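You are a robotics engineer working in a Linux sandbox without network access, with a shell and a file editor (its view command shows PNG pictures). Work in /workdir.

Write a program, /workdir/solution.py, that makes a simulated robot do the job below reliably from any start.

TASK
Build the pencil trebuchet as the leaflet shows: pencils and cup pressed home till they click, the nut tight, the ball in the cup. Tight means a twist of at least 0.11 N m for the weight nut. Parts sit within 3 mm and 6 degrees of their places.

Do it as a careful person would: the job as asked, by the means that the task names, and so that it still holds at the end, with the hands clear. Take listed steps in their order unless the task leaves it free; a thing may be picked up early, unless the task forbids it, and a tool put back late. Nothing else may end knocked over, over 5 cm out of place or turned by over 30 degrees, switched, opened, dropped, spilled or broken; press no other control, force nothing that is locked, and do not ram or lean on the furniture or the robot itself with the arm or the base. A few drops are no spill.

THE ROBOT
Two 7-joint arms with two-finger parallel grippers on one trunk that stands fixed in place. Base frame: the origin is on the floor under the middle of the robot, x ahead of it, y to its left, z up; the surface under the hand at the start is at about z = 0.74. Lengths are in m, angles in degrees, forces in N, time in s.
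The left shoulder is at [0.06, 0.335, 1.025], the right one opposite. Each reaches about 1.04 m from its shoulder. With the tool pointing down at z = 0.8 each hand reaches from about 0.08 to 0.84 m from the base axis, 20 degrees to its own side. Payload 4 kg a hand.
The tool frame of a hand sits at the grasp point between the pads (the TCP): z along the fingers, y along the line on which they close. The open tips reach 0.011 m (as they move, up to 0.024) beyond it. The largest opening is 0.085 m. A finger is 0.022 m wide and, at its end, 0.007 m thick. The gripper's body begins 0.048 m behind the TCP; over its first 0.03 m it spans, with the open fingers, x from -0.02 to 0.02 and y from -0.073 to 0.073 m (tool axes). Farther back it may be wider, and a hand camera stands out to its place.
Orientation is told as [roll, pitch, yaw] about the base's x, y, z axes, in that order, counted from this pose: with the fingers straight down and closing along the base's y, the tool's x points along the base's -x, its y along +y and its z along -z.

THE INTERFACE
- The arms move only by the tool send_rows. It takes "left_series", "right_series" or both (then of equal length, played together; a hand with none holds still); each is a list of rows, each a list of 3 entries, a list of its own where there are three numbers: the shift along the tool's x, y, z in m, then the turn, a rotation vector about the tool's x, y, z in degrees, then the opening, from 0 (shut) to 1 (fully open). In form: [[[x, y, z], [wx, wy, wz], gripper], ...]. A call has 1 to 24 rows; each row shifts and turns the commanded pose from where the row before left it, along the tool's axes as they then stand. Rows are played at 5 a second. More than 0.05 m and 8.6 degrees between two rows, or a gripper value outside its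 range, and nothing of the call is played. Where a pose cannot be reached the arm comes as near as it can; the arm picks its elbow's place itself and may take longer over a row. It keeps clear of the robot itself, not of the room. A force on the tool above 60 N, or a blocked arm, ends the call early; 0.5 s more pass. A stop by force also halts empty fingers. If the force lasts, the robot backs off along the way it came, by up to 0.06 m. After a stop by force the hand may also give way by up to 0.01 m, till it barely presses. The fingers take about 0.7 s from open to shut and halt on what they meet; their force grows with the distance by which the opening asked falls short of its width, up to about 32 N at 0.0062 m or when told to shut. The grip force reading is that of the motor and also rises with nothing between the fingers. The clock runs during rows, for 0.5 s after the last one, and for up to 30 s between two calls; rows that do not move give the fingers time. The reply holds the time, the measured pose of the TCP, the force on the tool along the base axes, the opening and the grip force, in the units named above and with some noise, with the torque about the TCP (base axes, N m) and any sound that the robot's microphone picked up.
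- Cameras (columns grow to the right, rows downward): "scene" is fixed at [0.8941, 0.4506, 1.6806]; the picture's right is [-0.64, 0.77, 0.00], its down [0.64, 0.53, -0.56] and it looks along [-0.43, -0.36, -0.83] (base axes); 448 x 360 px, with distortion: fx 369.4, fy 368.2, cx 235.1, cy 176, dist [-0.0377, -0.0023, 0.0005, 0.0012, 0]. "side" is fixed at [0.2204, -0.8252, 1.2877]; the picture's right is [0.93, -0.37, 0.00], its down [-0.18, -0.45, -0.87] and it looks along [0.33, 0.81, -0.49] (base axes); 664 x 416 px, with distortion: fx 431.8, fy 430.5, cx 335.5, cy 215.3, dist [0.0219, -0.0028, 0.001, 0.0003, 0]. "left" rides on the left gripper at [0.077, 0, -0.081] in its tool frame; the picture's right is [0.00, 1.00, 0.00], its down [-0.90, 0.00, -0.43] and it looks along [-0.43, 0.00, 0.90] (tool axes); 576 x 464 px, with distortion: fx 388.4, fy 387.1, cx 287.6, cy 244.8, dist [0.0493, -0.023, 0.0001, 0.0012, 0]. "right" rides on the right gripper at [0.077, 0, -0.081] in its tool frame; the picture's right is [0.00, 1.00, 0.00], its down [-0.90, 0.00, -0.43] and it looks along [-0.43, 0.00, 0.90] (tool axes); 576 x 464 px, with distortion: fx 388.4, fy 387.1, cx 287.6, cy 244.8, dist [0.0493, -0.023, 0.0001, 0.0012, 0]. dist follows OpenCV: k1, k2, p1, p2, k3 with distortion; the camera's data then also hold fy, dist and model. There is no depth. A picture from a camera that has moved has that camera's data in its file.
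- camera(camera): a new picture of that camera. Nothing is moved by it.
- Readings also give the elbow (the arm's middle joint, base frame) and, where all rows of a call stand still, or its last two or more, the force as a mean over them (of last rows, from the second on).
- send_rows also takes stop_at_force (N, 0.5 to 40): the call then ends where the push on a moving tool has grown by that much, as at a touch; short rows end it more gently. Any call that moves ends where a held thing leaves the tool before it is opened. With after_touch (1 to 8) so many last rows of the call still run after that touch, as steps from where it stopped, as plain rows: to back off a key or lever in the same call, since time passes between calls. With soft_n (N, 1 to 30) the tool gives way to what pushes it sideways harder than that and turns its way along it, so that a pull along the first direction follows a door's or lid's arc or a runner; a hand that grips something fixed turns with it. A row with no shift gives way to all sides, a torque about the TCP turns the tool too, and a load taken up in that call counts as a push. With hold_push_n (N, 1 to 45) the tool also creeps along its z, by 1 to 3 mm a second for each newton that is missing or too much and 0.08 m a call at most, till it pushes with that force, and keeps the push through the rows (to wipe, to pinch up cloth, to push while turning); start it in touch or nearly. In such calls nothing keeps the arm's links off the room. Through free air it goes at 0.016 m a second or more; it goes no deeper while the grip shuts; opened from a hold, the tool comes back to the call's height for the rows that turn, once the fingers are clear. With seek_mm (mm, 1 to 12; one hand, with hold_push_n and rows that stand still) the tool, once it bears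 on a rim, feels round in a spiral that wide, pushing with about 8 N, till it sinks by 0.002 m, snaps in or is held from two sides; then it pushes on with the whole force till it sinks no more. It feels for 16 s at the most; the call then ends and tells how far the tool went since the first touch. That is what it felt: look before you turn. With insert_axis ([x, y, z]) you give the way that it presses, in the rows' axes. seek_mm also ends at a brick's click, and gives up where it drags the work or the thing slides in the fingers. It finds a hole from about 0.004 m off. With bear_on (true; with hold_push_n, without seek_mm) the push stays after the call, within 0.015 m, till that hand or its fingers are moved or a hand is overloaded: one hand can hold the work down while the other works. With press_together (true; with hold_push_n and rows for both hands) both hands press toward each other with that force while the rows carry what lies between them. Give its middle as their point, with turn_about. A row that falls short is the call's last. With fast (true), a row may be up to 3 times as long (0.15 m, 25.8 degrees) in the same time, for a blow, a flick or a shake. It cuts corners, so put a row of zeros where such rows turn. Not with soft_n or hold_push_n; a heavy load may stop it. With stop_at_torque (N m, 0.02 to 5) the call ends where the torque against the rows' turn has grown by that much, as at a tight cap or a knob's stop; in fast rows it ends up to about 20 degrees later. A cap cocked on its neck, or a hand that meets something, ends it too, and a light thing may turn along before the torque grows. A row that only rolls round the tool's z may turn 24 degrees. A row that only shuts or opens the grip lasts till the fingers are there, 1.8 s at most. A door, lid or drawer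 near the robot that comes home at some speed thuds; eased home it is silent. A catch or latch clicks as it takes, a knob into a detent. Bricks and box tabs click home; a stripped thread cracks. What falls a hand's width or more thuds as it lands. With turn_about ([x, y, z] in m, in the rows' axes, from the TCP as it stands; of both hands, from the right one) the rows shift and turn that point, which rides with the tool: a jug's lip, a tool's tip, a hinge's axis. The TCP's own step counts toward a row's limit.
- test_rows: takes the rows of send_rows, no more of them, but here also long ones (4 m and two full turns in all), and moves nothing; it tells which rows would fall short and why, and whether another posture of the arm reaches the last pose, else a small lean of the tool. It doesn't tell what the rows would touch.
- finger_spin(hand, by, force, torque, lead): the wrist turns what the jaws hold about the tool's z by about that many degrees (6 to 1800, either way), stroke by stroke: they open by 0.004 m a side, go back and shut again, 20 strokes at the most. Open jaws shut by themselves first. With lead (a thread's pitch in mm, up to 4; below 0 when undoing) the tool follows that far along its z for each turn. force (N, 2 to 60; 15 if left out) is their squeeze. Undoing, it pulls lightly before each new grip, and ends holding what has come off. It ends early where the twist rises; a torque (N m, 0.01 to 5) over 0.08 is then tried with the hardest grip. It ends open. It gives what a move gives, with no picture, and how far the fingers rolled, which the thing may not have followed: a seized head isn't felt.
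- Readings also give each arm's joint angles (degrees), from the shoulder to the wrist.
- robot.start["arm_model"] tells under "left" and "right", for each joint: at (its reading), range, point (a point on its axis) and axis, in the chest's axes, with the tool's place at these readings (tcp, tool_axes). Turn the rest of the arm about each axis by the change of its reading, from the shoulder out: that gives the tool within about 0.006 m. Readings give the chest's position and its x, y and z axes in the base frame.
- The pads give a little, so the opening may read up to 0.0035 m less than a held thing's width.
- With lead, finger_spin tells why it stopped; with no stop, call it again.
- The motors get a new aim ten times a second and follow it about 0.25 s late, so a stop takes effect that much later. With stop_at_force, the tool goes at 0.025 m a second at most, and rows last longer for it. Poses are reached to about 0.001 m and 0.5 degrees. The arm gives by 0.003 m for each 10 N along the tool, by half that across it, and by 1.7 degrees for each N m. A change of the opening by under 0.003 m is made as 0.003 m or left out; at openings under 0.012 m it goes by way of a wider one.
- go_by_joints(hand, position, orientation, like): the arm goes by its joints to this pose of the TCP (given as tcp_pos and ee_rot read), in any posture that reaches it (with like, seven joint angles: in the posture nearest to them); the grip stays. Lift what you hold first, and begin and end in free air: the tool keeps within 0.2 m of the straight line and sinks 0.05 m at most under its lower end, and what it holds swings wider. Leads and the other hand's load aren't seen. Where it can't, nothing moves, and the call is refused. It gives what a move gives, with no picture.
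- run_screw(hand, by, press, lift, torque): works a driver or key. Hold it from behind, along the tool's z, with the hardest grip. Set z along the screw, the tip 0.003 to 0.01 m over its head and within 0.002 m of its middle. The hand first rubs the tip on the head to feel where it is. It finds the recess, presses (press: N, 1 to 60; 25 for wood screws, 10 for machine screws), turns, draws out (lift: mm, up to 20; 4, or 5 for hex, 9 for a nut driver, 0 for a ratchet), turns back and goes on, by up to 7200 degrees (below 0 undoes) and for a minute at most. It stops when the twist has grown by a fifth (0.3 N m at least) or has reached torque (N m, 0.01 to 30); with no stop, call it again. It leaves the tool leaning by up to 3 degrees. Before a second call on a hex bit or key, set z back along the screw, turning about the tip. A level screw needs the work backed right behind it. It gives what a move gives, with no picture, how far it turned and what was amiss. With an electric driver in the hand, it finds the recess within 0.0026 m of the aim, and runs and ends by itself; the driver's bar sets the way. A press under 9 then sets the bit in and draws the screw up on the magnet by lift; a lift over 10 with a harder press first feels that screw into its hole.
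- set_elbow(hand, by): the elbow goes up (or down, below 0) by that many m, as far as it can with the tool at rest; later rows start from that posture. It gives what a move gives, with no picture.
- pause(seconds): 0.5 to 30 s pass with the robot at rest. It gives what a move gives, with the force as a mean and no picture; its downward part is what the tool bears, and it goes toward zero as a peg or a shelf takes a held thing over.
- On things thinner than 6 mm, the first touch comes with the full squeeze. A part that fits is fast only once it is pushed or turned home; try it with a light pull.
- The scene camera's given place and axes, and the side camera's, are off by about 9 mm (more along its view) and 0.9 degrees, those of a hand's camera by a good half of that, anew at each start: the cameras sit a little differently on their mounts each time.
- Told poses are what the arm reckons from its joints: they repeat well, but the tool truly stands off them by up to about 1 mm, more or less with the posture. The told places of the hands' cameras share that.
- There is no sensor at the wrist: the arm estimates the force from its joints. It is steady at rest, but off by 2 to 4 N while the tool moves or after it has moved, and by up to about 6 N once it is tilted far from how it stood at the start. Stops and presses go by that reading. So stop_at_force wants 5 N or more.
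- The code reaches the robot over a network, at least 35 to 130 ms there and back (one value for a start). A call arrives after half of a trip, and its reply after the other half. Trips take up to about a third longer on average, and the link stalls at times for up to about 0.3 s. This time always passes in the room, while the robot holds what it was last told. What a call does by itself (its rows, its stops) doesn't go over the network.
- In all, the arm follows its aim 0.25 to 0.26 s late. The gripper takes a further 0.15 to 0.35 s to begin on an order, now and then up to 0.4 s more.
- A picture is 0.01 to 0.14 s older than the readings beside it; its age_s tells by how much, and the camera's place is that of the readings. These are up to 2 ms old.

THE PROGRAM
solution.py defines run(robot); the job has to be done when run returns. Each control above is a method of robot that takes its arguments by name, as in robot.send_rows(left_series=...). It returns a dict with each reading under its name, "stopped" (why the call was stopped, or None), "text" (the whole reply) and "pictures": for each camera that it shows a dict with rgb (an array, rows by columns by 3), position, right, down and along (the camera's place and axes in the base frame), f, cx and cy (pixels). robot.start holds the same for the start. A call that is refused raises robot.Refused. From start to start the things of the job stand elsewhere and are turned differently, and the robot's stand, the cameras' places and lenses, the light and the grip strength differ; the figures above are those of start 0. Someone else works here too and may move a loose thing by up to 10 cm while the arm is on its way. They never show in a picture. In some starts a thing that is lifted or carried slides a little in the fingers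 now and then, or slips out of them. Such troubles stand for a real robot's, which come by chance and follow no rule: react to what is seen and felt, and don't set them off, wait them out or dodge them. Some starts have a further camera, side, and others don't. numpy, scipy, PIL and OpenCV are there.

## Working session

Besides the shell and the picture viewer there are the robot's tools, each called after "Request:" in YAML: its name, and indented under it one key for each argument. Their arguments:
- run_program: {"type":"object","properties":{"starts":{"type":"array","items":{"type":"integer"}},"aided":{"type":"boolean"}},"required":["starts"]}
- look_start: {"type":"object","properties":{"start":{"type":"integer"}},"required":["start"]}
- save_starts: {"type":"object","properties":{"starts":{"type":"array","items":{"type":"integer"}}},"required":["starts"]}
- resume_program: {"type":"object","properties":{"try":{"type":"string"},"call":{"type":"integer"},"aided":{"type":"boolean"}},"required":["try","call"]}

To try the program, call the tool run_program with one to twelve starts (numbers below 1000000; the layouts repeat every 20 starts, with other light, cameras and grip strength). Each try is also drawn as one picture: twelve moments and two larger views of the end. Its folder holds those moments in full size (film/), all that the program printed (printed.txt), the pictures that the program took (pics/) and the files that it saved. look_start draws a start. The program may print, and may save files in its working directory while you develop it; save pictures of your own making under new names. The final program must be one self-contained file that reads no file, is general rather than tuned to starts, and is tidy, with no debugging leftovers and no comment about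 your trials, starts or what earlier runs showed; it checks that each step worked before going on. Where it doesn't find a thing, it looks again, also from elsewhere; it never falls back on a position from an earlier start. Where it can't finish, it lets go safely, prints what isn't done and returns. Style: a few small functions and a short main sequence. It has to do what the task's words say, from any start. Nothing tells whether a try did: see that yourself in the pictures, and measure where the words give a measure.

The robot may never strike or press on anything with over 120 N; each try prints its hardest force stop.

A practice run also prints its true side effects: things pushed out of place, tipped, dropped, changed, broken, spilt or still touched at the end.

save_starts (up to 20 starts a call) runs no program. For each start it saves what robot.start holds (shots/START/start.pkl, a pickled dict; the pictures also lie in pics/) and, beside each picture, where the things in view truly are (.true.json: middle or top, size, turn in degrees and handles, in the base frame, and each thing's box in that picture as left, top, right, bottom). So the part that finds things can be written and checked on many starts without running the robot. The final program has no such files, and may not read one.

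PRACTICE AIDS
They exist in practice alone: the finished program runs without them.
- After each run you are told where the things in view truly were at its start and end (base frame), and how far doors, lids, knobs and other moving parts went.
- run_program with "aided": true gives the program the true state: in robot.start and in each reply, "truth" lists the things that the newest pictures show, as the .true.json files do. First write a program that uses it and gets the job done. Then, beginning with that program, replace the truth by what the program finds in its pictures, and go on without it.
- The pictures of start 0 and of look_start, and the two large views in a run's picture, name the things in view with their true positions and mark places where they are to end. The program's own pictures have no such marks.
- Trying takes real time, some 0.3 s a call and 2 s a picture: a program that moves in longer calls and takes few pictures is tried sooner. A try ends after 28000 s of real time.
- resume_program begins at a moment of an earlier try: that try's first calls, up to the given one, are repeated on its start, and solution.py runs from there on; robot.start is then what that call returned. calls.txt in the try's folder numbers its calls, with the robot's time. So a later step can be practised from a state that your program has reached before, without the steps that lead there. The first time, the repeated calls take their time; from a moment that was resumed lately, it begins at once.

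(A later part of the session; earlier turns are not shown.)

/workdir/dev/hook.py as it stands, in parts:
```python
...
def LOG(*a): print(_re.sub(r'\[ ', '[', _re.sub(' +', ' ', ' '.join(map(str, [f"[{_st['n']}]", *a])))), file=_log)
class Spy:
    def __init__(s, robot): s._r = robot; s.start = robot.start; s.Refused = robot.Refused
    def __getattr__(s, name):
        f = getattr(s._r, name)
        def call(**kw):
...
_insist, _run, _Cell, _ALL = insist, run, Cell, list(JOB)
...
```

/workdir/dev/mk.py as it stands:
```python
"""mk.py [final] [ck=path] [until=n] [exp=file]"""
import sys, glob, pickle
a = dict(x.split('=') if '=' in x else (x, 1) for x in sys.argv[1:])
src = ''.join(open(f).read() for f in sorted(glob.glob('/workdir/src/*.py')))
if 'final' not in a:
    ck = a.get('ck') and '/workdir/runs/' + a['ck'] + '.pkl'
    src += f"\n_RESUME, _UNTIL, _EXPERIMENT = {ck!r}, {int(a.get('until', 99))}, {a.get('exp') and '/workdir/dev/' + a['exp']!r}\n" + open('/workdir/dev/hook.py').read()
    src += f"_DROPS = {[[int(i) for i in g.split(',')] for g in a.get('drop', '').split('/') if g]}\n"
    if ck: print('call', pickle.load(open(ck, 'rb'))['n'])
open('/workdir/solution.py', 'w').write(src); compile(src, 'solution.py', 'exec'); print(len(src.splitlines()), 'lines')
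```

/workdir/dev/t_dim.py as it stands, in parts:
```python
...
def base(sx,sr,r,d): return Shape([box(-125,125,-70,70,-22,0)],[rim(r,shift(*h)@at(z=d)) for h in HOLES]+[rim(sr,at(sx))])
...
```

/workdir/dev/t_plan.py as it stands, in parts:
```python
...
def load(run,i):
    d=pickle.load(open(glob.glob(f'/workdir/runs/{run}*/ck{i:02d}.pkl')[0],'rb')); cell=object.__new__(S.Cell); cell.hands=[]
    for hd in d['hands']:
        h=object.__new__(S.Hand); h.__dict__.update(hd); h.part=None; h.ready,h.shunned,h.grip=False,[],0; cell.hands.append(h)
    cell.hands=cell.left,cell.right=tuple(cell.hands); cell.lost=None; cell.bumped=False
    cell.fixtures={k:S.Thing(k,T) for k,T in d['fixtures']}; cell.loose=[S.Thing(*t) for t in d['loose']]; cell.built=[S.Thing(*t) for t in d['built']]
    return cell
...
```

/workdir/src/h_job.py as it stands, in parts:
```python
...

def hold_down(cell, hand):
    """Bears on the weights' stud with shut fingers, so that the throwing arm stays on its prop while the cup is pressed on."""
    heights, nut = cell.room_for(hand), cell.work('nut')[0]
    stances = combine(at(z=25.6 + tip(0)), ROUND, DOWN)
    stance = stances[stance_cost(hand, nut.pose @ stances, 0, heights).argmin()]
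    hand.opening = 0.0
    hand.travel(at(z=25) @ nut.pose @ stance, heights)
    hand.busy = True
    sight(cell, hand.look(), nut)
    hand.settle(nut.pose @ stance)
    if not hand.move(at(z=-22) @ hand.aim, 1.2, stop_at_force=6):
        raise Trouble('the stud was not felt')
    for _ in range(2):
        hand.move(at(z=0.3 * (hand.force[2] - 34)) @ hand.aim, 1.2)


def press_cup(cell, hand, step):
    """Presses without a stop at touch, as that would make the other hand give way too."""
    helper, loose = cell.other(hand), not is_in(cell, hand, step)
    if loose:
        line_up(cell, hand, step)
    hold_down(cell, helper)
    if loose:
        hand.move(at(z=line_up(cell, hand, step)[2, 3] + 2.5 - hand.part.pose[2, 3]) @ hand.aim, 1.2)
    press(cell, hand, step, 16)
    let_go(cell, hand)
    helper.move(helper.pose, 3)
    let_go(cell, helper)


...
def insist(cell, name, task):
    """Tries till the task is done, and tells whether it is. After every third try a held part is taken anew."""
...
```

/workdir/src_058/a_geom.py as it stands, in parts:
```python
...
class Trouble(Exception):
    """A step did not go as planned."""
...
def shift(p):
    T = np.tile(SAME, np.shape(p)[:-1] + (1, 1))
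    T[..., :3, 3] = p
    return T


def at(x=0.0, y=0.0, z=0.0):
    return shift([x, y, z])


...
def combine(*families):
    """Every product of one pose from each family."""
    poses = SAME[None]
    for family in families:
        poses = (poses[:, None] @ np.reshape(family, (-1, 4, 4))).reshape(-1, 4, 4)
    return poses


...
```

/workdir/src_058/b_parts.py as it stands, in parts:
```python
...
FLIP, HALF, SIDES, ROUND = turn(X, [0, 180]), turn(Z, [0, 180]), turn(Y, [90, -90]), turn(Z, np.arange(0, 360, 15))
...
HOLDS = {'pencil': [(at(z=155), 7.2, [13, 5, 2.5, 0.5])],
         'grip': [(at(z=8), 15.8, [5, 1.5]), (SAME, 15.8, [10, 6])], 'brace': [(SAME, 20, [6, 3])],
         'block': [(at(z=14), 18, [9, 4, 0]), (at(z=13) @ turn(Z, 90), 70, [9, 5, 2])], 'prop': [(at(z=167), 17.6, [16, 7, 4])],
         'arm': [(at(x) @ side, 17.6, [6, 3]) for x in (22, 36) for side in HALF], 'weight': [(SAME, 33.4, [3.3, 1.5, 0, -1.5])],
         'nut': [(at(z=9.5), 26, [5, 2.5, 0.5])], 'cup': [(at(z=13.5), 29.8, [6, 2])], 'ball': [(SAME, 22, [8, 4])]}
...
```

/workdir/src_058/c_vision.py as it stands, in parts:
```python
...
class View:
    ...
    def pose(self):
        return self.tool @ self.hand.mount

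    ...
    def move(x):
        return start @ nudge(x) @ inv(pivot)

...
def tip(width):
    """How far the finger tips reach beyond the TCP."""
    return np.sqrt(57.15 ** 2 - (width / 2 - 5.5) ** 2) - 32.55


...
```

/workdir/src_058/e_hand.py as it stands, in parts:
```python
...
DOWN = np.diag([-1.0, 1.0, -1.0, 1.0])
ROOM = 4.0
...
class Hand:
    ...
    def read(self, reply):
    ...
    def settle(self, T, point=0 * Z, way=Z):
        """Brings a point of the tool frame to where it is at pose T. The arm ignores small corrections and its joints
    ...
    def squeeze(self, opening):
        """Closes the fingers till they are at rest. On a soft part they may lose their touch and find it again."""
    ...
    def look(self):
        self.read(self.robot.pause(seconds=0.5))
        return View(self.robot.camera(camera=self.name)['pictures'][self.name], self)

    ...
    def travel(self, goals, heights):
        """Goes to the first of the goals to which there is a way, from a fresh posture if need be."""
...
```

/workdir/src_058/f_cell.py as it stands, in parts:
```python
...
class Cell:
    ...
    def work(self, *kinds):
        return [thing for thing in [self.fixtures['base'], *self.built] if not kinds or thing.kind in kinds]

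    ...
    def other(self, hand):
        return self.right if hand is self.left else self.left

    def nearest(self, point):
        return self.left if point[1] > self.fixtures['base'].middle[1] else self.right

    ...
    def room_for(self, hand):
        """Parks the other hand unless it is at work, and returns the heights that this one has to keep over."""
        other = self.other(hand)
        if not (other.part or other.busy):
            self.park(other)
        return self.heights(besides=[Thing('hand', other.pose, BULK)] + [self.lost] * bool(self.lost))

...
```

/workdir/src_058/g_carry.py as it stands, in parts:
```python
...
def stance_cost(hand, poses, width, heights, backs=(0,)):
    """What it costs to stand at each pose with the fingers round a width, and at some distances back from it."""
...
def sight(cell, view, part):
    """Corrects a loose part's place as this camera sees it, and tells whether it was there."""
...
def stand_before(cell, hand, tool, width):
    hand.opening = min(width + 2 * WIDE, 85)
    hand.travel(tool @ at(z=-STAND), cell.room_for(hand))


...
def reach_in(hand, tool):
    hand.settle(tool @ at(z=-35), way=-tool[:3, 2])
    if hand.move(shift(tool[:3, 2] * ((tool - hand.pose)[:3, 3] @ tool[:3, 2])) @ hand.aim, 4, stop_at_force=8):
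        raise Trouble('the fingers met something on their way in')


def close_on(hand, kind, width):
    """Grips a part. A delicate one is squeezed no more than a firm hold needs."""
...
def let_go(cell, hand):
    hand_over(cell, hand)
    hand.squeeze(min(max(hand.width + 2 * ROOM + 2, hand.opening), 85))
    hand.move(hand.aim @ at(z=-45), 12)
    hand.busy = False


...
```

```bash
cd /workdir/dev; python3 - <<'E'
p='/workdir/src/h_job.py'; s=open(p).read()
a=s.index('def hold_down'); b=s.index('def press_cup')
s=s[:a]+'''def hold_down(cell, hand):
    """Bears on the nut, so that the throwing arm stays on its prop while the cup is pressed on.
    The fingers close on the stud, which keeps them steady under the load."""
    heights, nut = cell.room_for(hand), cell.work('nut')[0]
    stances = combine(at(z=21.7 + tip(10)), ROUND, DOWN)
    stance = stances[stance_cost(hand, nut.pose @ stances, 10, heights).argmin()]
    hand.opening = 10.0
    hand.travel(at(z=25) @ nut.pose @ stance, heights)
    hand.busy = True
    sight(cell, hand.look(), nut)
    hand.settle(nut.pose @ stance)
    if not hand.move(at(z=-22) @ hand.aim, 1.2, stop_at_force=6):
        raise Trouble('the nut was not felt')
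    hand.squeeze(0)
    for _ in range(2):
        hand.move(at(z=0.3 * (hand.force[2] - 34)) @ hand.aim, 1.2)


'''+s[b:]
open(p,'w').write(s)
E
cat > e_hold.py <<'E'
def experiment(cell):
    insist(cell, *_ALL[19])
    cup, nut = cell.work('cup')[0], cell.work('nut')[0]; hand = cell.nearest(cup.middle); helper = cell.other(hand)
    T = shift(cup.pose[:3, 3] + (8.5 + tip(30)) * Z - hand.aim[:3, 3]) @ hand.aim; base = helper.aim
    hand.opening = 38; hand.move(T, 10); close_on(hand, 'cup', 29.8); up = hand.aim
    for k, w in enumerate([10, 10, 10, 28, 28]):
        LOG('=== repeat', k, w)
        try:
            helper.squeeze(w + 4 * (w > 20)); sight(cell, helper.look(), nut)
            S = shift(nut.pose[:3, 3] + (21.7 + tip(w)) * Z - base[:3, 3]) @ base
            helper.settle(S)
            if w > 20: helper.move(at(z=-16) @ helper.aim, 4); helper.squeeze(0)
            helper.move(at(z=-22) @ helper.aim, 1.2, stop_at_force=6 if w < 20 else 24)
            helper.squeeze(0)
            for _ in range(3): helper.move(at(z=0.3 * (helper.force[2] - 42)) @ helper.aim, 1.2)
            for _ in range(5): hand.move(at(z=-2.4) @ hand.aim, 1.2)
        except Trouble: pass
        with suppress(Trouble): hand.move(up, 2)
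        with suppress(Trouble): helper.move(helper.pose, 3)
        with suppress(Trouble): let_go(cell, helper)
    let_go(cell, hand)
E
python3 mk.py ck=058_start50108/ck18 exp=e_hold.py
```

```text
call 822
1710 lines
```

Request:
resume_program:
  try: "058_start50108"
  call: 822

```text
start 50108: the program ran to its end; ended at 1710 s after 214 calls; force stops 0; side effects: none; picture: runs/064_start50108/film.png
truly, at the start (base frame, m): trebuchet base middle [0.515, -0.022, 0.751], turned -87.0 degrees; pencil grip middle [0.545, 0.292, 0.766], turned 14.0 degrees; pencil grip middle [0.41, 0.101, 0.757], turned -106.0 degrees; pencil grip middle [0.641, -0.099, 0.757], turned -149.0 degrees; pencil grip middle [0.396, -0.079, 0.757], turned -51.0 degrees; cross brace middle [0.488, 0.278, 0.762], turned 0.0 degrees; bearing block middle [0.778, 0.213, 0.759], turned 3.0 degrees; cross brace middle [0.433, 0.278, 0.762], turned 0.0 degrees; bearing block middle [0.349, 0.058, 0.759], turned -87.0 degrees; red prop middle [0.61, -0.373, 0.835], turned -90.0 degrees; throwing arm middle [0.496, -0.243, 0.79], turned 0.0 degrees; steel weight middle [0.681, -0.17, 0.744], turned -91.0 degrees; steel weight middle [0.654, -0.239, 0.752], turned -120.0 degrees; steel weight middle [0.763, -0.319, 0.744], turned 33.0 degrees; cork ball middle [0.388, -0.141, 0.751], turned 124.0 degrees; green pencil middle [0.615, 0.326, 0.838], turned -90.0 degrees
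truly, at the end (base frame, m): trebuchet base middle [0.515, -0.022, 0.751], turned -87.0 degrees; pencil grip middle [0.559, -0.043, 0.779], turned -15.0 degrees; pencil grip middle [0.475, -0.048, 0.779], turned -92.0 degrees; pencil grip middle [0.472, 0.0, 0.779], turned -77.0 degrees; pencil grip middle [0.556, 0.004, 0.779], turned -31.0 degrees; cross brace middle [0.516, -0.046, 0.801], turned 92.0 degrees; bearing block middle [0.473, -0.024, 0.923], turned 94.0 degrees; cross brace middle [0.514, 0.003, 0.801], turned 93.0 degrees; bearing block middle [0.558, -0.019, 0.923], turned -87.0 degrees; red prop middle [0.52, -0.091, 0.841], turned -57.0 degrees; throwing arm middle [0.516, 0.013, 0.955], turned -87.0 degrees; steel weight middle [0.522, -0.091, 0.946], turned -85.0 degrees; steel weight middle [0.522, -0.091, 0.955], turned -105.0 degrees; steel weight middle [0.522, -0.091, 0.964], turned 55.0 degrees; cork ball middle [0.388, -0.141, 0.751], turned 124.0 degrees; green pencil middle [0.559, -0.043, 0.834], turned -132.0 degrees
step 18 calls 1036 t 1709.5 cpu 9
```

```bash
cd /workdir/runs; d=$(ls -d 06*_start50108 | tail -1); echo $d; awk '/locate .*_r nut/{p=1} p' $d/log.txt | sed -E 's/ q\[[^]]*\]//; s/ r\[[^]]*\]//g' | grep -v -E "send r[456] .* 10[1-9][0-9]\.|send r1 .* 10[2-9][0-9]\.|locate|send l[46]" | cut -c1-170 | head -130
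```

```text
064_start50108
[890] send r19 force=6 [519. -91.3 1006.4] F[-1.7 0.9 1.9] w10.0 g0.0 | stopped in row 11 (right hand): ; 
[891] send r1 [519. -91.7 1009. ] F[-0.8 -0.1 7. ] w0.0 g23.1 | 
[892] send r1 [519. -91.7 1009. ] F[-0.6 -0.2 7.1] w0.0 g23.0 | 
[893] send r7 [520.4 -91.7 1008.4] F[-2.3 0.7 17.5] w0.0 g22.9 | 
[894] send r5 [520.2 -91.7 1008.2] F[-2.5 -1.7 24.8] w0.0 g23.0 | 
[898] follow 0898_l cup 1 merit 0.79 at [509. 153.6 970.5] d [-0. -0.1 0.1] rot [0. 0.1 0. ] 
[903] send l5 [506.1 128.6 969.3] F[-1.1 0. 0.5] w29.3 g18.2 [520. -90.7 1008.3] F[-1.1 -0.2 22. ] w0.0 g23.1 | 
[904] send l1 [506.4 128.6 968.4] F[-0.5 -0.4 6.3] w29.3 g18.3 [519.7 -90.7 1008.4] F[-2.5 -0.7 26.2] w0.0 g22.8 | 
[905] send l1 [506.4 128.4 967.4] F[-0.7 1.7 2.5] w29.3 g19.0 [520. -90.8 1008.3] F[-1.3 1.3 18.2] w0.0 g22.9 | 
[906] send l1 [506.6 128.4 966.3] F[-0.1 1.7 5.9] w29.3 g19.0 [520. -90.5 1008.5] F[-2. 0.2 24.6] w0.0 g23.1 | 
[907] send l1 [505.7 128.5 964.3] F[-2.6 0.5 5.5] w29.3 g18.5 [520.1 -90.5 1008.3] F[-1.4 -0.3 27.1] w0.0 g22.5 | heard: snap
[908] send l1 [505.9 128.7 963.8] F[-1.7 2.4 -0.7] w39.5 g0.1 [520.2 -91.2 1008.2] F[-1.2 -0.2 23.9] w0.0 g23.0 | 
[909] send l1 [506. 128.6 964.2] F[-1.8 2.4 -0.8] w39.5 g0.0 [520.2 -91.2 1008.1] F[-0.9 0.4 24.3] w0.0 g23.0 | 
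[911] send r5 [519.2 -90.9 1008.9] F[0.4 -1.8 4.3] w0.0 g23.0 | 
[912] send r1 [519.3 -90.7 1009.4] F[-0.1 0.1 4.2] w10.0 g0.1 | 
[913] send r1 [519.3 -90.7 1009.4] F[-0.1 0. 4.1] w10.0 g0.0 | 
[917] send l5 [508.8 124.9 965.2] F[-0.9 2.3 -1.7] w39.5 g0.1 | 
[918] send l1 [508.8 125. 965.2] F[-1. 2.5 -1.4] w30.0 g17.9 | 
[919] send l1 [508.8 125. 965.2] F[-1.1 2.5 -1.5] w30.0 g17.3 | 
[919] === repeat 0 10
[923] send r7 [518.1 -90.5 1014.1] F[0.4 -0.4 1.1] w10.0 g0.1 | 
[927] send r19 force=6 [519.2 -91.7 1006.6] F[-0.4 0.1 2.6] w10.0 g0.1 | stopped in row 11 (right hand): ; 
[928] send r1 [519.5 -91.6 1008.9] F[-1.7 -0.9 5.2] w0.0 g22.9 | 
[929] send r1 [519.5 -91.6 1008.9] F[-1.7 -0.8 4.9] w0.0 g23.5 | 
[930] send r10 [521.5 -91.5 1008.4] F[-1.8 -0.7 21.2] w0.0 g22.9 | 
[931] send r6 [522. -91.4 1008.2] F[-1. -1.2 28.7] w0.0 g23.2 | 
[932] send r4 [522.7 -91.4 1007.7] F[-3.3 -1.9 37.1] w0.0 g22.9 | 
[933] send l2 [508.6 125.5 964.1] F[-2.1 4.6 1.5] w29.5 g17.3 [523. -91. 1007.8] F[-4.1 -2.6 36. ] w0.0 g22.7 | 
[934] send l2 [508.4 125.6 962. ] F[-0.2 3.4 1.6] w30.0 g17.5 [523.5 -90.2 1008.5] F[-0.8 -0.5 33.8] w0.0 g22.7 | 
[935] send l2 [508.6 125.4 959. ] F[-1.4 2.4 1.5] w29.5 g17.0 [522.9 -90.1 1008.3] F[-2.2 0.7 36.1] w0.0 g22.7 | 
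[936] send l2 [509.1 125.2 957.4] F[0.4 3.6 2.3] w30.0 g17.9 [525. -89.8 1008.5] F[1.1 0.3 35.5] w0.0 g23.4 | 
[937] send l2 [510.1 124.9 955.6] F[0.5 2.5 3. ] w30.0 g18.1 [525.2 -89.6 1008.6] F[1.7 1. 33.9] w0.0 g23.2 | 
[939] send r8 [521.4 -91.3 1008.9] F[0. -0.8 2.5] w0.0 g22.9 | 
[940] send r1 [521.5 -90.8 1007.3] F[-0.6 -0.4 1.3] w10.0 g0.2 | 
[941] send r1 [521.5 -90.9 1007.6] F[-0.6 -0.3 1.5] w10.0 g0.1 | 
[942] === repeat 1 10
[946] send r7 [519.4 -90.9 1013.7] F[-0.2 1.1 -0.1] w10.0 g0.1 | 
[949] send r19 force=6 [520.6 -92.1 1006.7] F[-0.3 -0.2 0.9] w10.0 g0.1 | stopped in row 10 (right hand): ; 
[950] send r1 [520.3 -91.3 1008.8] F[-2.8 2.5 3.6] w0.0 g22.8 | 
[951] send r1 [520.2 -91.3 1008.8] F[-2.5 2.5 3.6] w0.0 g23.0 | 
[952] send r10 [522. -91.1 1008.4] F[-1.7 -1.5 22.2] w0.0 g22.5 | 
[953] send r5 [522.5 -91.3 1008.3] F[-3.4 -0.9 30.9] w0.0 g23.1 | 
[954] send r3 [523. -91.2 1008.3] F[-3.6 -2.1 35.7] w0.0 g23.0 | 
[955] send l2 [508.8 125.4 964.1] F[-1.6 1.6 1.8] w30.0 g17.9 [523.1 -90.5 1008.2] F[-5.3 -1.4 35.5] w0.0 g23.0 | 
[956] send l2 [508.5 125.2 962.3] F[-0.6 3.2 1.6] w30.0 g17.8 [523.2 -90.2 1008.3] F[-2.1 -2.2 35.5] w0.0 g22.9 | 
[957] send l2 [508.8 125.2 960.3] F[-0.5 1.5 2.3] w30.0 g17.4 [523.7 -90.1 1008.4] F[-2.6 -0.2 34.6] w0.0 g23.0 | 
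[958] send l2 [508.8 124.6 957.4] F[-0.8 3.1 2.9] w30.0 g17.4 [524.5 -89.4 1008.5] F[-1.1 0.6 33.6] w0.0 g22.9 | 
[959] send l2 [508.9 125. 959.6] F[-1.1 2.3 6.4] w30.0 g17.6 [523.3 -90.2 1008.4] F[-1.7 0.5 31.8] w0.0 g22.9 | 
[961] send r8 [521.7 -90.8 1009.2] F[-1.3 -0.8 4.3] w0.0 g22.9 | 
[962] send r1 [521.8 -90.6 1009.7] F[-0.4 1.5 1.8] w10.0 g0.0 | 
[963] send r1 [521.8 -90.6 1009.6] F[-0.3 1.4 1.7] w10.0 g0.0 | 
[964] === repeat 2 10
[968] send r7 [517.5 -91.6 1012.7] F[0.3 1. 1.3] w10.0 g0.1 | 
[970] send r19 force=6 [519.6 -92.1 1006.7] F[-0.8 0. 1.5] w10.0 g0.1 | stopped in row 12 (right hand): ; 
[971] send r1 [518.8 -91.3 1008.8] F[-0.5 0.7 4.4] w0.0 g22.8 | 
[972] send r1 [518.8 -91.3 1008.8] F[-0.5 0.7 4.7] w0.0 g23.2 | 
[973] send r10 [520.7 -91.3 1008.3] F[-1.3 -0.7 19.9] w0.0 g23.6 | 
[974] send r6 [521.7 -91.1 1008.2] F[-1.1 -2.9 31.1] w0.0 g23.2 | 
[975] send r3 [522.1 -91. 1008.1] F[-0.4 -2.7 34.7] w0.0 g22.8 | 
[976] send l2 [508.2 125.7 964.3] F[-0.5 3.1 -0.2] w29.5 g18.1 [521.9 -90.3 1008.1] F[-1.5 -1.9 35. ] w0.0 g23.2 | 
[977] send l2 [508.7 125.4 961.9] F[0.8 3.5 1.3] w29.5 g17.7 [522.1 -90.2 1008.2] F[-1.6 -0.8 36.1] w0.0 g23.0 | 
[978] send l2 [508.5 125.1 959. ] F[-1.9 1.2 1.5] w29.5 g17.8 [522. -89.8 1008.3] F[-0.3 -0.7 33.7] w0.0 g23.2 | 
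[979] send l2 [509.1 124.9 958.4] F[0.6 1.9 2.8] w29.5 g17.6 [523.3 -89.7 1008.3] F[2. 0.9 35.4] w0.0 g23.3 | 
[980] send l2 [509.4 124.7 956.7] F[0.6 2.1 2.9] w29.5 g17.6 [523.5 -89.6 1008.4] F[3.5 0.8 33.9] w0.0 g23.4 | 
[982] send r8 [520.7 -89.8 1009.2] F[-0.5 -0.3 1.4] w0.0 g26.0 | stopped in row 8 (right hand): the held thing left the tool; the commanded pose is now the measured one
[982] TROUBLE a part slipped in the fingers
[983] send r1 [520.7 -89.9 1009.2] F[-1.2 0.1 -0.1] w10.0 g0.0 | 
[984] send r1 [520.8 -89.8 1009.2] F[-1.1 0. -0.1] w10.0 g0.1 | 
[985] === repeat 3 28
[990] send r7 [519.1 -92.3 1013.6] F[-0.6 -1.2 0.9] w32.0 g0.1 | 
[991] send r4 [518.9 -92.4 997. ] F[-0.2 -0.2 0.9] w32.0 g0.1 | 
[992] send r1 [518.9 -92.4 997.1] F[-0.2 -0.1 1.3] w24.8 g33.0 | 
[993] send r1 [518.9 -92.4 997.1] F[-0.3 -0.2 1.4] w24.8 g33.2 | 
[994] send r19 force=24 [520.6 -92.5 992.2] F[-2. 0. 2.2] w24.8 g31.9 | stopped in row 19 (right hand): ; 
[995] send r1 [519.3 -92.2 992. ] F[-0.5 0. 3.1] w24.8 g32.9 | 
[996] send r10 [520.3 -92.3 991.6] F[-2.5 -0.7 21.7] w24.8 g33.1 | 
[997] send r6 [520.8 -92. 991.4] F[-2.8 -1.1 28.9] w24.8 g32.1 | 
[998] send r4 [521.5 -92. 991.4] F[-3.4 -1.2 35.8] w24.8 g32.9 | 
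[999] send l2 [508.5 125.7 965.3] F[0.1 1.9 1.9] w30.0 g18.3 [521.2 -91.8 991.3] F[-3.5 -0.6 34.6] w24.8 g32.7 | 
[1000] send l2 [508.6 125.6 964. ] F[0.7 1.6 4.7] w30.0 g17.6 [521.1 -91.7 991.3] F[-3.2 -1.1 34.6] w24.8 g32.8 | 
[1001] send l2 [509.8 125.1 964. ] F[-0.3 2.1 6.2] w30.0 g17.6 [521.6 -91.8 991.5] F[-2.8 0.1 35.9] w24.8 g33.1 | 
[1002] send l2 [510.1 125.1 963.3] F[0.6 2. 9.5] w30.0 g17.6 [521.9 -91.6 991.9] F[-2.3 1.5 34.8] w24.8 g32.9 | 
[1003] send l2 [510.2 124.7 962.4] F[-0.4 3.6 12.4] w30.0 g17.6 [521.8 -91.4 992.1] F[-1.3 0.4 37.9] w24.8 g32.5 | 
[1005] send r8 [521.2 -91.4 991.9] F[-0.4 1. 6.3] w24.8 g33.0 | 
[1006] send r1 [521.5 -91.9 991.8] F[0.2 -1.2 0.2] w34.8 g0.1 | 
[1007] send r1 [521.6 -91.9 992.1] F[0.2 -1.2 0.3] w34.8 g0.2 | 
[1008] === repeat 4 28
[1016] send r4 [520.7 -91.2 997.5] F[-1.5 1.4 1.6] w31.5 g0.0 | 
[1017] send r1 [520.6 -91.2 997.6] F[-1.6 1.5 1.6] w24.8 g33.2 | 
[1018] send r1 [520.6 -91.2 997.6] F[-1.6 1.6 1.6] w24.8 g32.6 | 
[1019] send r19 force=24 [521.9 -91.4 992.1] F[-1.3 1.4 3.5] w24.8 g33.0 | stopped in row 19 (right hand): ; 
[1020] send r1 [520.7 -91.3 992.4] F[-0.4 0.3 3.9] w24.8 g32.6 | 
[1021] send r10 [521.7 -91.3 991.9] F[-1.3 -1.5 20.1] w24.8 g32.6 | 
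[1022] send r6 [522.2 -91.2 991.7] F[-2.8 -2.5 30.5] w24.8 g32.6 | 
[1023] send r3 [522.4 -90.9 991.8] F[-3.4 -3.7 35.7] w24.8 g32.9 | 
[1024] send l2 [508.5 125.7 965.3] F[-0.2 1.5 0.9] w30.0 g17.9 [522.2 -90.6 991.8] F[-3.5 -3. 32.9] w24.8 g32.5 | 
[1025] send l2 [509. 125.6 964.7] F[-1.2 2.4 4.4] w30.0 g17.9 [522.2 -90.5 991.7] F[-4.4 -1.6 35.2] w24.8 g33.0 | 
[1026] send l2 [508.6 125.4 964.6] F[-1.3 2.1 5.1] w30.0 g17.2 [522.4 -90.5 991.9] F[-4.4 -1.5 32.4] w24.8 g33.0 | 
[1027] send l2 [509. 125.3 963.1] F[-0.7 2.4 6.2] w30.0 g18.0 [521.8 -90.5 991.4] F[-5.6 -1.6 32.2] w24.8 g32.5 | 
[1028] send l2 [509.3 125.2 961.8] F[-1.5 2.4 9.4] w30.0 g17.7 [521.1 -90.3 991.6] F[-6.6 -1.1 32.6] w24.8 g32.8 | 
[1030] send r8 [521.8 -91. 992.1] F[-1.4 1.3 4.9] w24.8 g33.1 | 
[1031] send r1 [522.6 -91.2 990.9] F[-0.9 -0.1 0.1] w34.8 g0.1 | 
[1032] send r1 [522.7 -91. 991.4] F[-0.9 0. 0.1] w34.8 g0.1 | 
[1034] send l1 [509. 125.2 965.9] F[-1.6 0.8 0.4] w39.5 g0.0 | 
[1035] send l1 [509. 125.2 965.9] F[-1.6 0.7 0.4] w39.5 g0.0 | 
```

```bash
cd /workdir/runs; for d in 058_start* 060_start*; do awk '/===== step 17/{p=1} /===== step 18/{p=0} p' $d/log.txt | grep -E "g(2[0-9]|3[0-9])\." | head -1 | grep -o -E "w[0-9.]+ g[0-9.]+" | tr '\n' ' '; done; echo; for d in 058_start50006 058_start50108 058_start50311; do awk '/===== step 17/{p=1} /===== step 18/{p=0} p' $d/log.txt | grep "fing" | sed -E 's/hand=.*lead=0.8//' | cut -c1-330; echo; done
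```

```text
w25.9 g22.2 w25.5 g32.6 w24.8 g38.6 w25.6 g32.8 w25.5 g32.7 w24.8 g29.4 w25.8 g24.5 w25.6 g39.9 w24.8 g38.6 w25.6 g22.5 w26.0 g30.5 w25.5 g35.9 w25.9 g27.5 w25.6 g24.8 w25.2 g38.9 
[789] fing  [580.6 0.1 997.3] r[-0.5 0.2 108.7] F[0.8 0.1 -1.5] w38.7 g0.0 | fingers rolled: 540.0 / strokes: 4
[792] fing  [579.6 -0. 996.9] r[0.1 -0.6 108.8] F[-1. 1.4 -1.8] w38.7 g0.1 | fingers rolled: 540.0 / strokes: 4
[794] fing  [579.4 0.4 995.5] r[0.3 0.1 108.8] F[-0.2 0.6 -1.7] w38.7 g0.0 | fingers rolled: 540.0 / strokes: 4
[798] fing  [580.1 0.4 996.5] r[-0.2 -0.3 108.6] F[-1. -0.2 -1.6] w39.2 g0.0 | fingers rolled: 540.0 / strokes: 4
[803] fing  [580.2 0.3 996.6] r[0.2 -0.1 122.3] F[-0.8 -0.5 -2.8] w38.7 g0.0 | fingers rolled: 41.0 / strokes: 2 / stopped: the twist at the wrist rose to the torque asked for
[808] fing  [579.8 -0.5 997.6] r[0.2 -0.1 110.2] F[0.2 0.3 -2.3] w38.7 g0.1 | fingers rolled: 9.0 / strokes: 2 / stopped: the twist at the wrist rose to the torque asked for

[748] TROUBLE a part slipped in the fingers
[749] TROUBLE a part slipped in the fingers
[750] TROUBLE a part slipped in the fingers
[751] TROUBLE a part slipped in the fingers
[752] TROUBLE a part slipped in the fingers
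[753] TROUBLE a part slipped in the fingers
[801] fing  [517.7 -91.5 996.5] r[0. -0.4 47.9] F[-0.2 0.3 0.4] w38.5 g0.1 | fingers rolled: 540.0 / strokes: 4
[806] fing  [518.1 -92. 996. ] r[0.4 -0.1 48.1] F[-0.7 -0.2 0.3] w38.5 g0.0 | fingers rolled: 540.0 / strokes: 4
[808] fing  [518.1 -91.5 995.7] r[0.1 0. 47.9] F[-1.1 0.3 2. ] w38.5 g0.2 | fingers rolled: 540.0 / strokes: 4
[810] fing  [517.7 -91.6 995.7] r[0. -0.2 47.9] F[-1. 0.2 0.6] w38.7 g0.1 | fingers rolled: 540.0 / strokes: 4
[815] fing  [518. -91.7 996. ] r[0. 0.3 20.8] F[1. 0.2 0.9] w38.5 g0.2 | fingers rolled: 11.0 / strokes: 2 / stopped: the twist at the wrist rose to the torque asked for
[817] fing  [517.6 -91.6 997.4] r[0.1 -0.3 -167.2] F[-0.7 0.2 -0.2] w38.5 g0.0 | fingers rolled: 2.0 / strokes: 2 / stopped: the twist at the wrist rose to the torque asked for

[798] fing  [530.2 -76.1 995.8] r[-0.6 0.2 92.1] F[-1.6 0.5 -1.5] w37.9 g0.0 | fingers rolled: 540.0 / strokes: 4
[803] fing  [531.5 -76.2 995.8] r[-0.3 0.2 92. ] F[-2.3 1.6 -2.3] w37.9 g0.0 | fingers rolled: 540.0 / strokes: 4
[807] fing  [532.7 -76.5 995.5] r[-0.2 0. 92. ] F[-1.1 1.2 0.1] w37.9 g0.0 | fingers rolled: 540.0 / strokes: 4
[809] fing  [531.7 -76.4 996.5] r[0. -0.3 92. ] F[-1.4 1.2 -2.5] w37.9 g0.1 | fingers rolled: 540.0 / strokes: 4
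[813] fing  [532.5 -76.8 997.2] r[0.3 0.2 118.9] F[-0.9 0.7 0.5] w37.7 g0.0 | fingers rolled: 28.0 / strokes: 2 / stopped: the twist at the wrist rose to the torque asked for
[817] fing  [532. -76.2 997.3] r[0. -0.2 110.5] F[-1.1 1.9 -0.7] w38.4 g0.0 | fingers rolled: 3.0 / strokes: 2 / stopped: the twist at the wrist rose to the torque asked for
```

```bash
cd /workdir/dev; python3 - <<'E'
p='/workdir/src/h_job.py'; s=open(p).read()
a=s.index('def hold_down'); b=s.index('def press_cup')
s=s[:a]+'''def hold_down(cell, hand):
    """Bears on the weights, so that the throwing arm stays on its prop while the cup is pressed on.
    The fingers close on the nut above them, which keeps their tips steady under the load."""
    heights, nut, width = cell.room_for(hand), cell.work('nut')[0], HOLDS['nut'][0][1]
    above = combine(at(z=22 + tip(width)), ROUND, DOWN)
    stance = above[stance_cost(hand, nut.pose @ above, width, heights).argmin()] @ at(z=19)
    stand_before(cell, hand, nut.pose @ stance, width)
    sight(cell, hand.look(), nut)
    hand.opening, hand.busy = width + 2 * ROOM, True
    reach_in(hand, nut.pose @ stance)
    close_on(hand, 'nut', width)
    for _ in range(4):
        hand.move(at(z=0.3 * (hand.force[2] - 28)) @ hand.aim, 1.2)
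    if hand.force[2] < 12:
        raise Trouble('the weights were not felt')


'''+s[b:]
open(p,'w').write(s)
E
diff -r ../src ../src_058 | head -60; python3 mk.py
```

```text
diff -r ../src/h_job.py ../src_058/h_job.py
113,118c113,119
<     """Bears on the weights, so that the throwing arm stays on its prop while the cup is pressed on.
<     The fingers close on the nut above them, which keeps their tips steady under the load."""
<     heights, nut, width = cell.room_for(hand), cell.work('nut')[0], HOLDS['nut'][0][1]
<     above = combine(at(z=22 + tip(width)), ROUND, DOWN)
<     stance = above[stance_cost(hand, nut.pose @ above, width, heights).argmin()] @ at(z=19)
<     stand_before(cell, hand, nut.pose @ stance, width)
---
>     """Bears on the nut, so that the throwing arm stays on its prop while the cup is pressed on."""
>     heights, nut = cell.room_for(hand), cell.work('nut')[0]
>     stances = combine(at(z=21.7 + tip(10)), ROUND, DOWN)
>     stance = stances[stance_cost(hand, nut.pose @ stances, 10, heights).argmin()]
>     hand.opening = 10.0
>     hand.travel(at(z=25) @ nut.pose @ stance, heights)
>     hand.busy = True
120,126c121,125
<     hand.opening, hand.busy = width + 2 * ROOM, True
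<     reach_in(hand, nut.pose @ stance)
<     close_on(hand, 'nut', width)
<     for _ in range(4):
<         hand.move(at(z=0.3 * (hand.force[2] - 28)) @ hand.aim, 1.2)
<     if hand.force[2] < 12:
<         raise Trouble('the weights were not felt')
---
>     hand.settle(nut.pose @ stance)
>     if not hand.move(at(z=-22) @ hand.aim, 1.2, stop_at_force=6):
>         raise Trouble('the nut was not felt')
>     for _ in range(2):
>         hand.move(at(z=0.3 * (hand.force[2] - 34)) @ hand.aim, 1.2)
1709 lines
```

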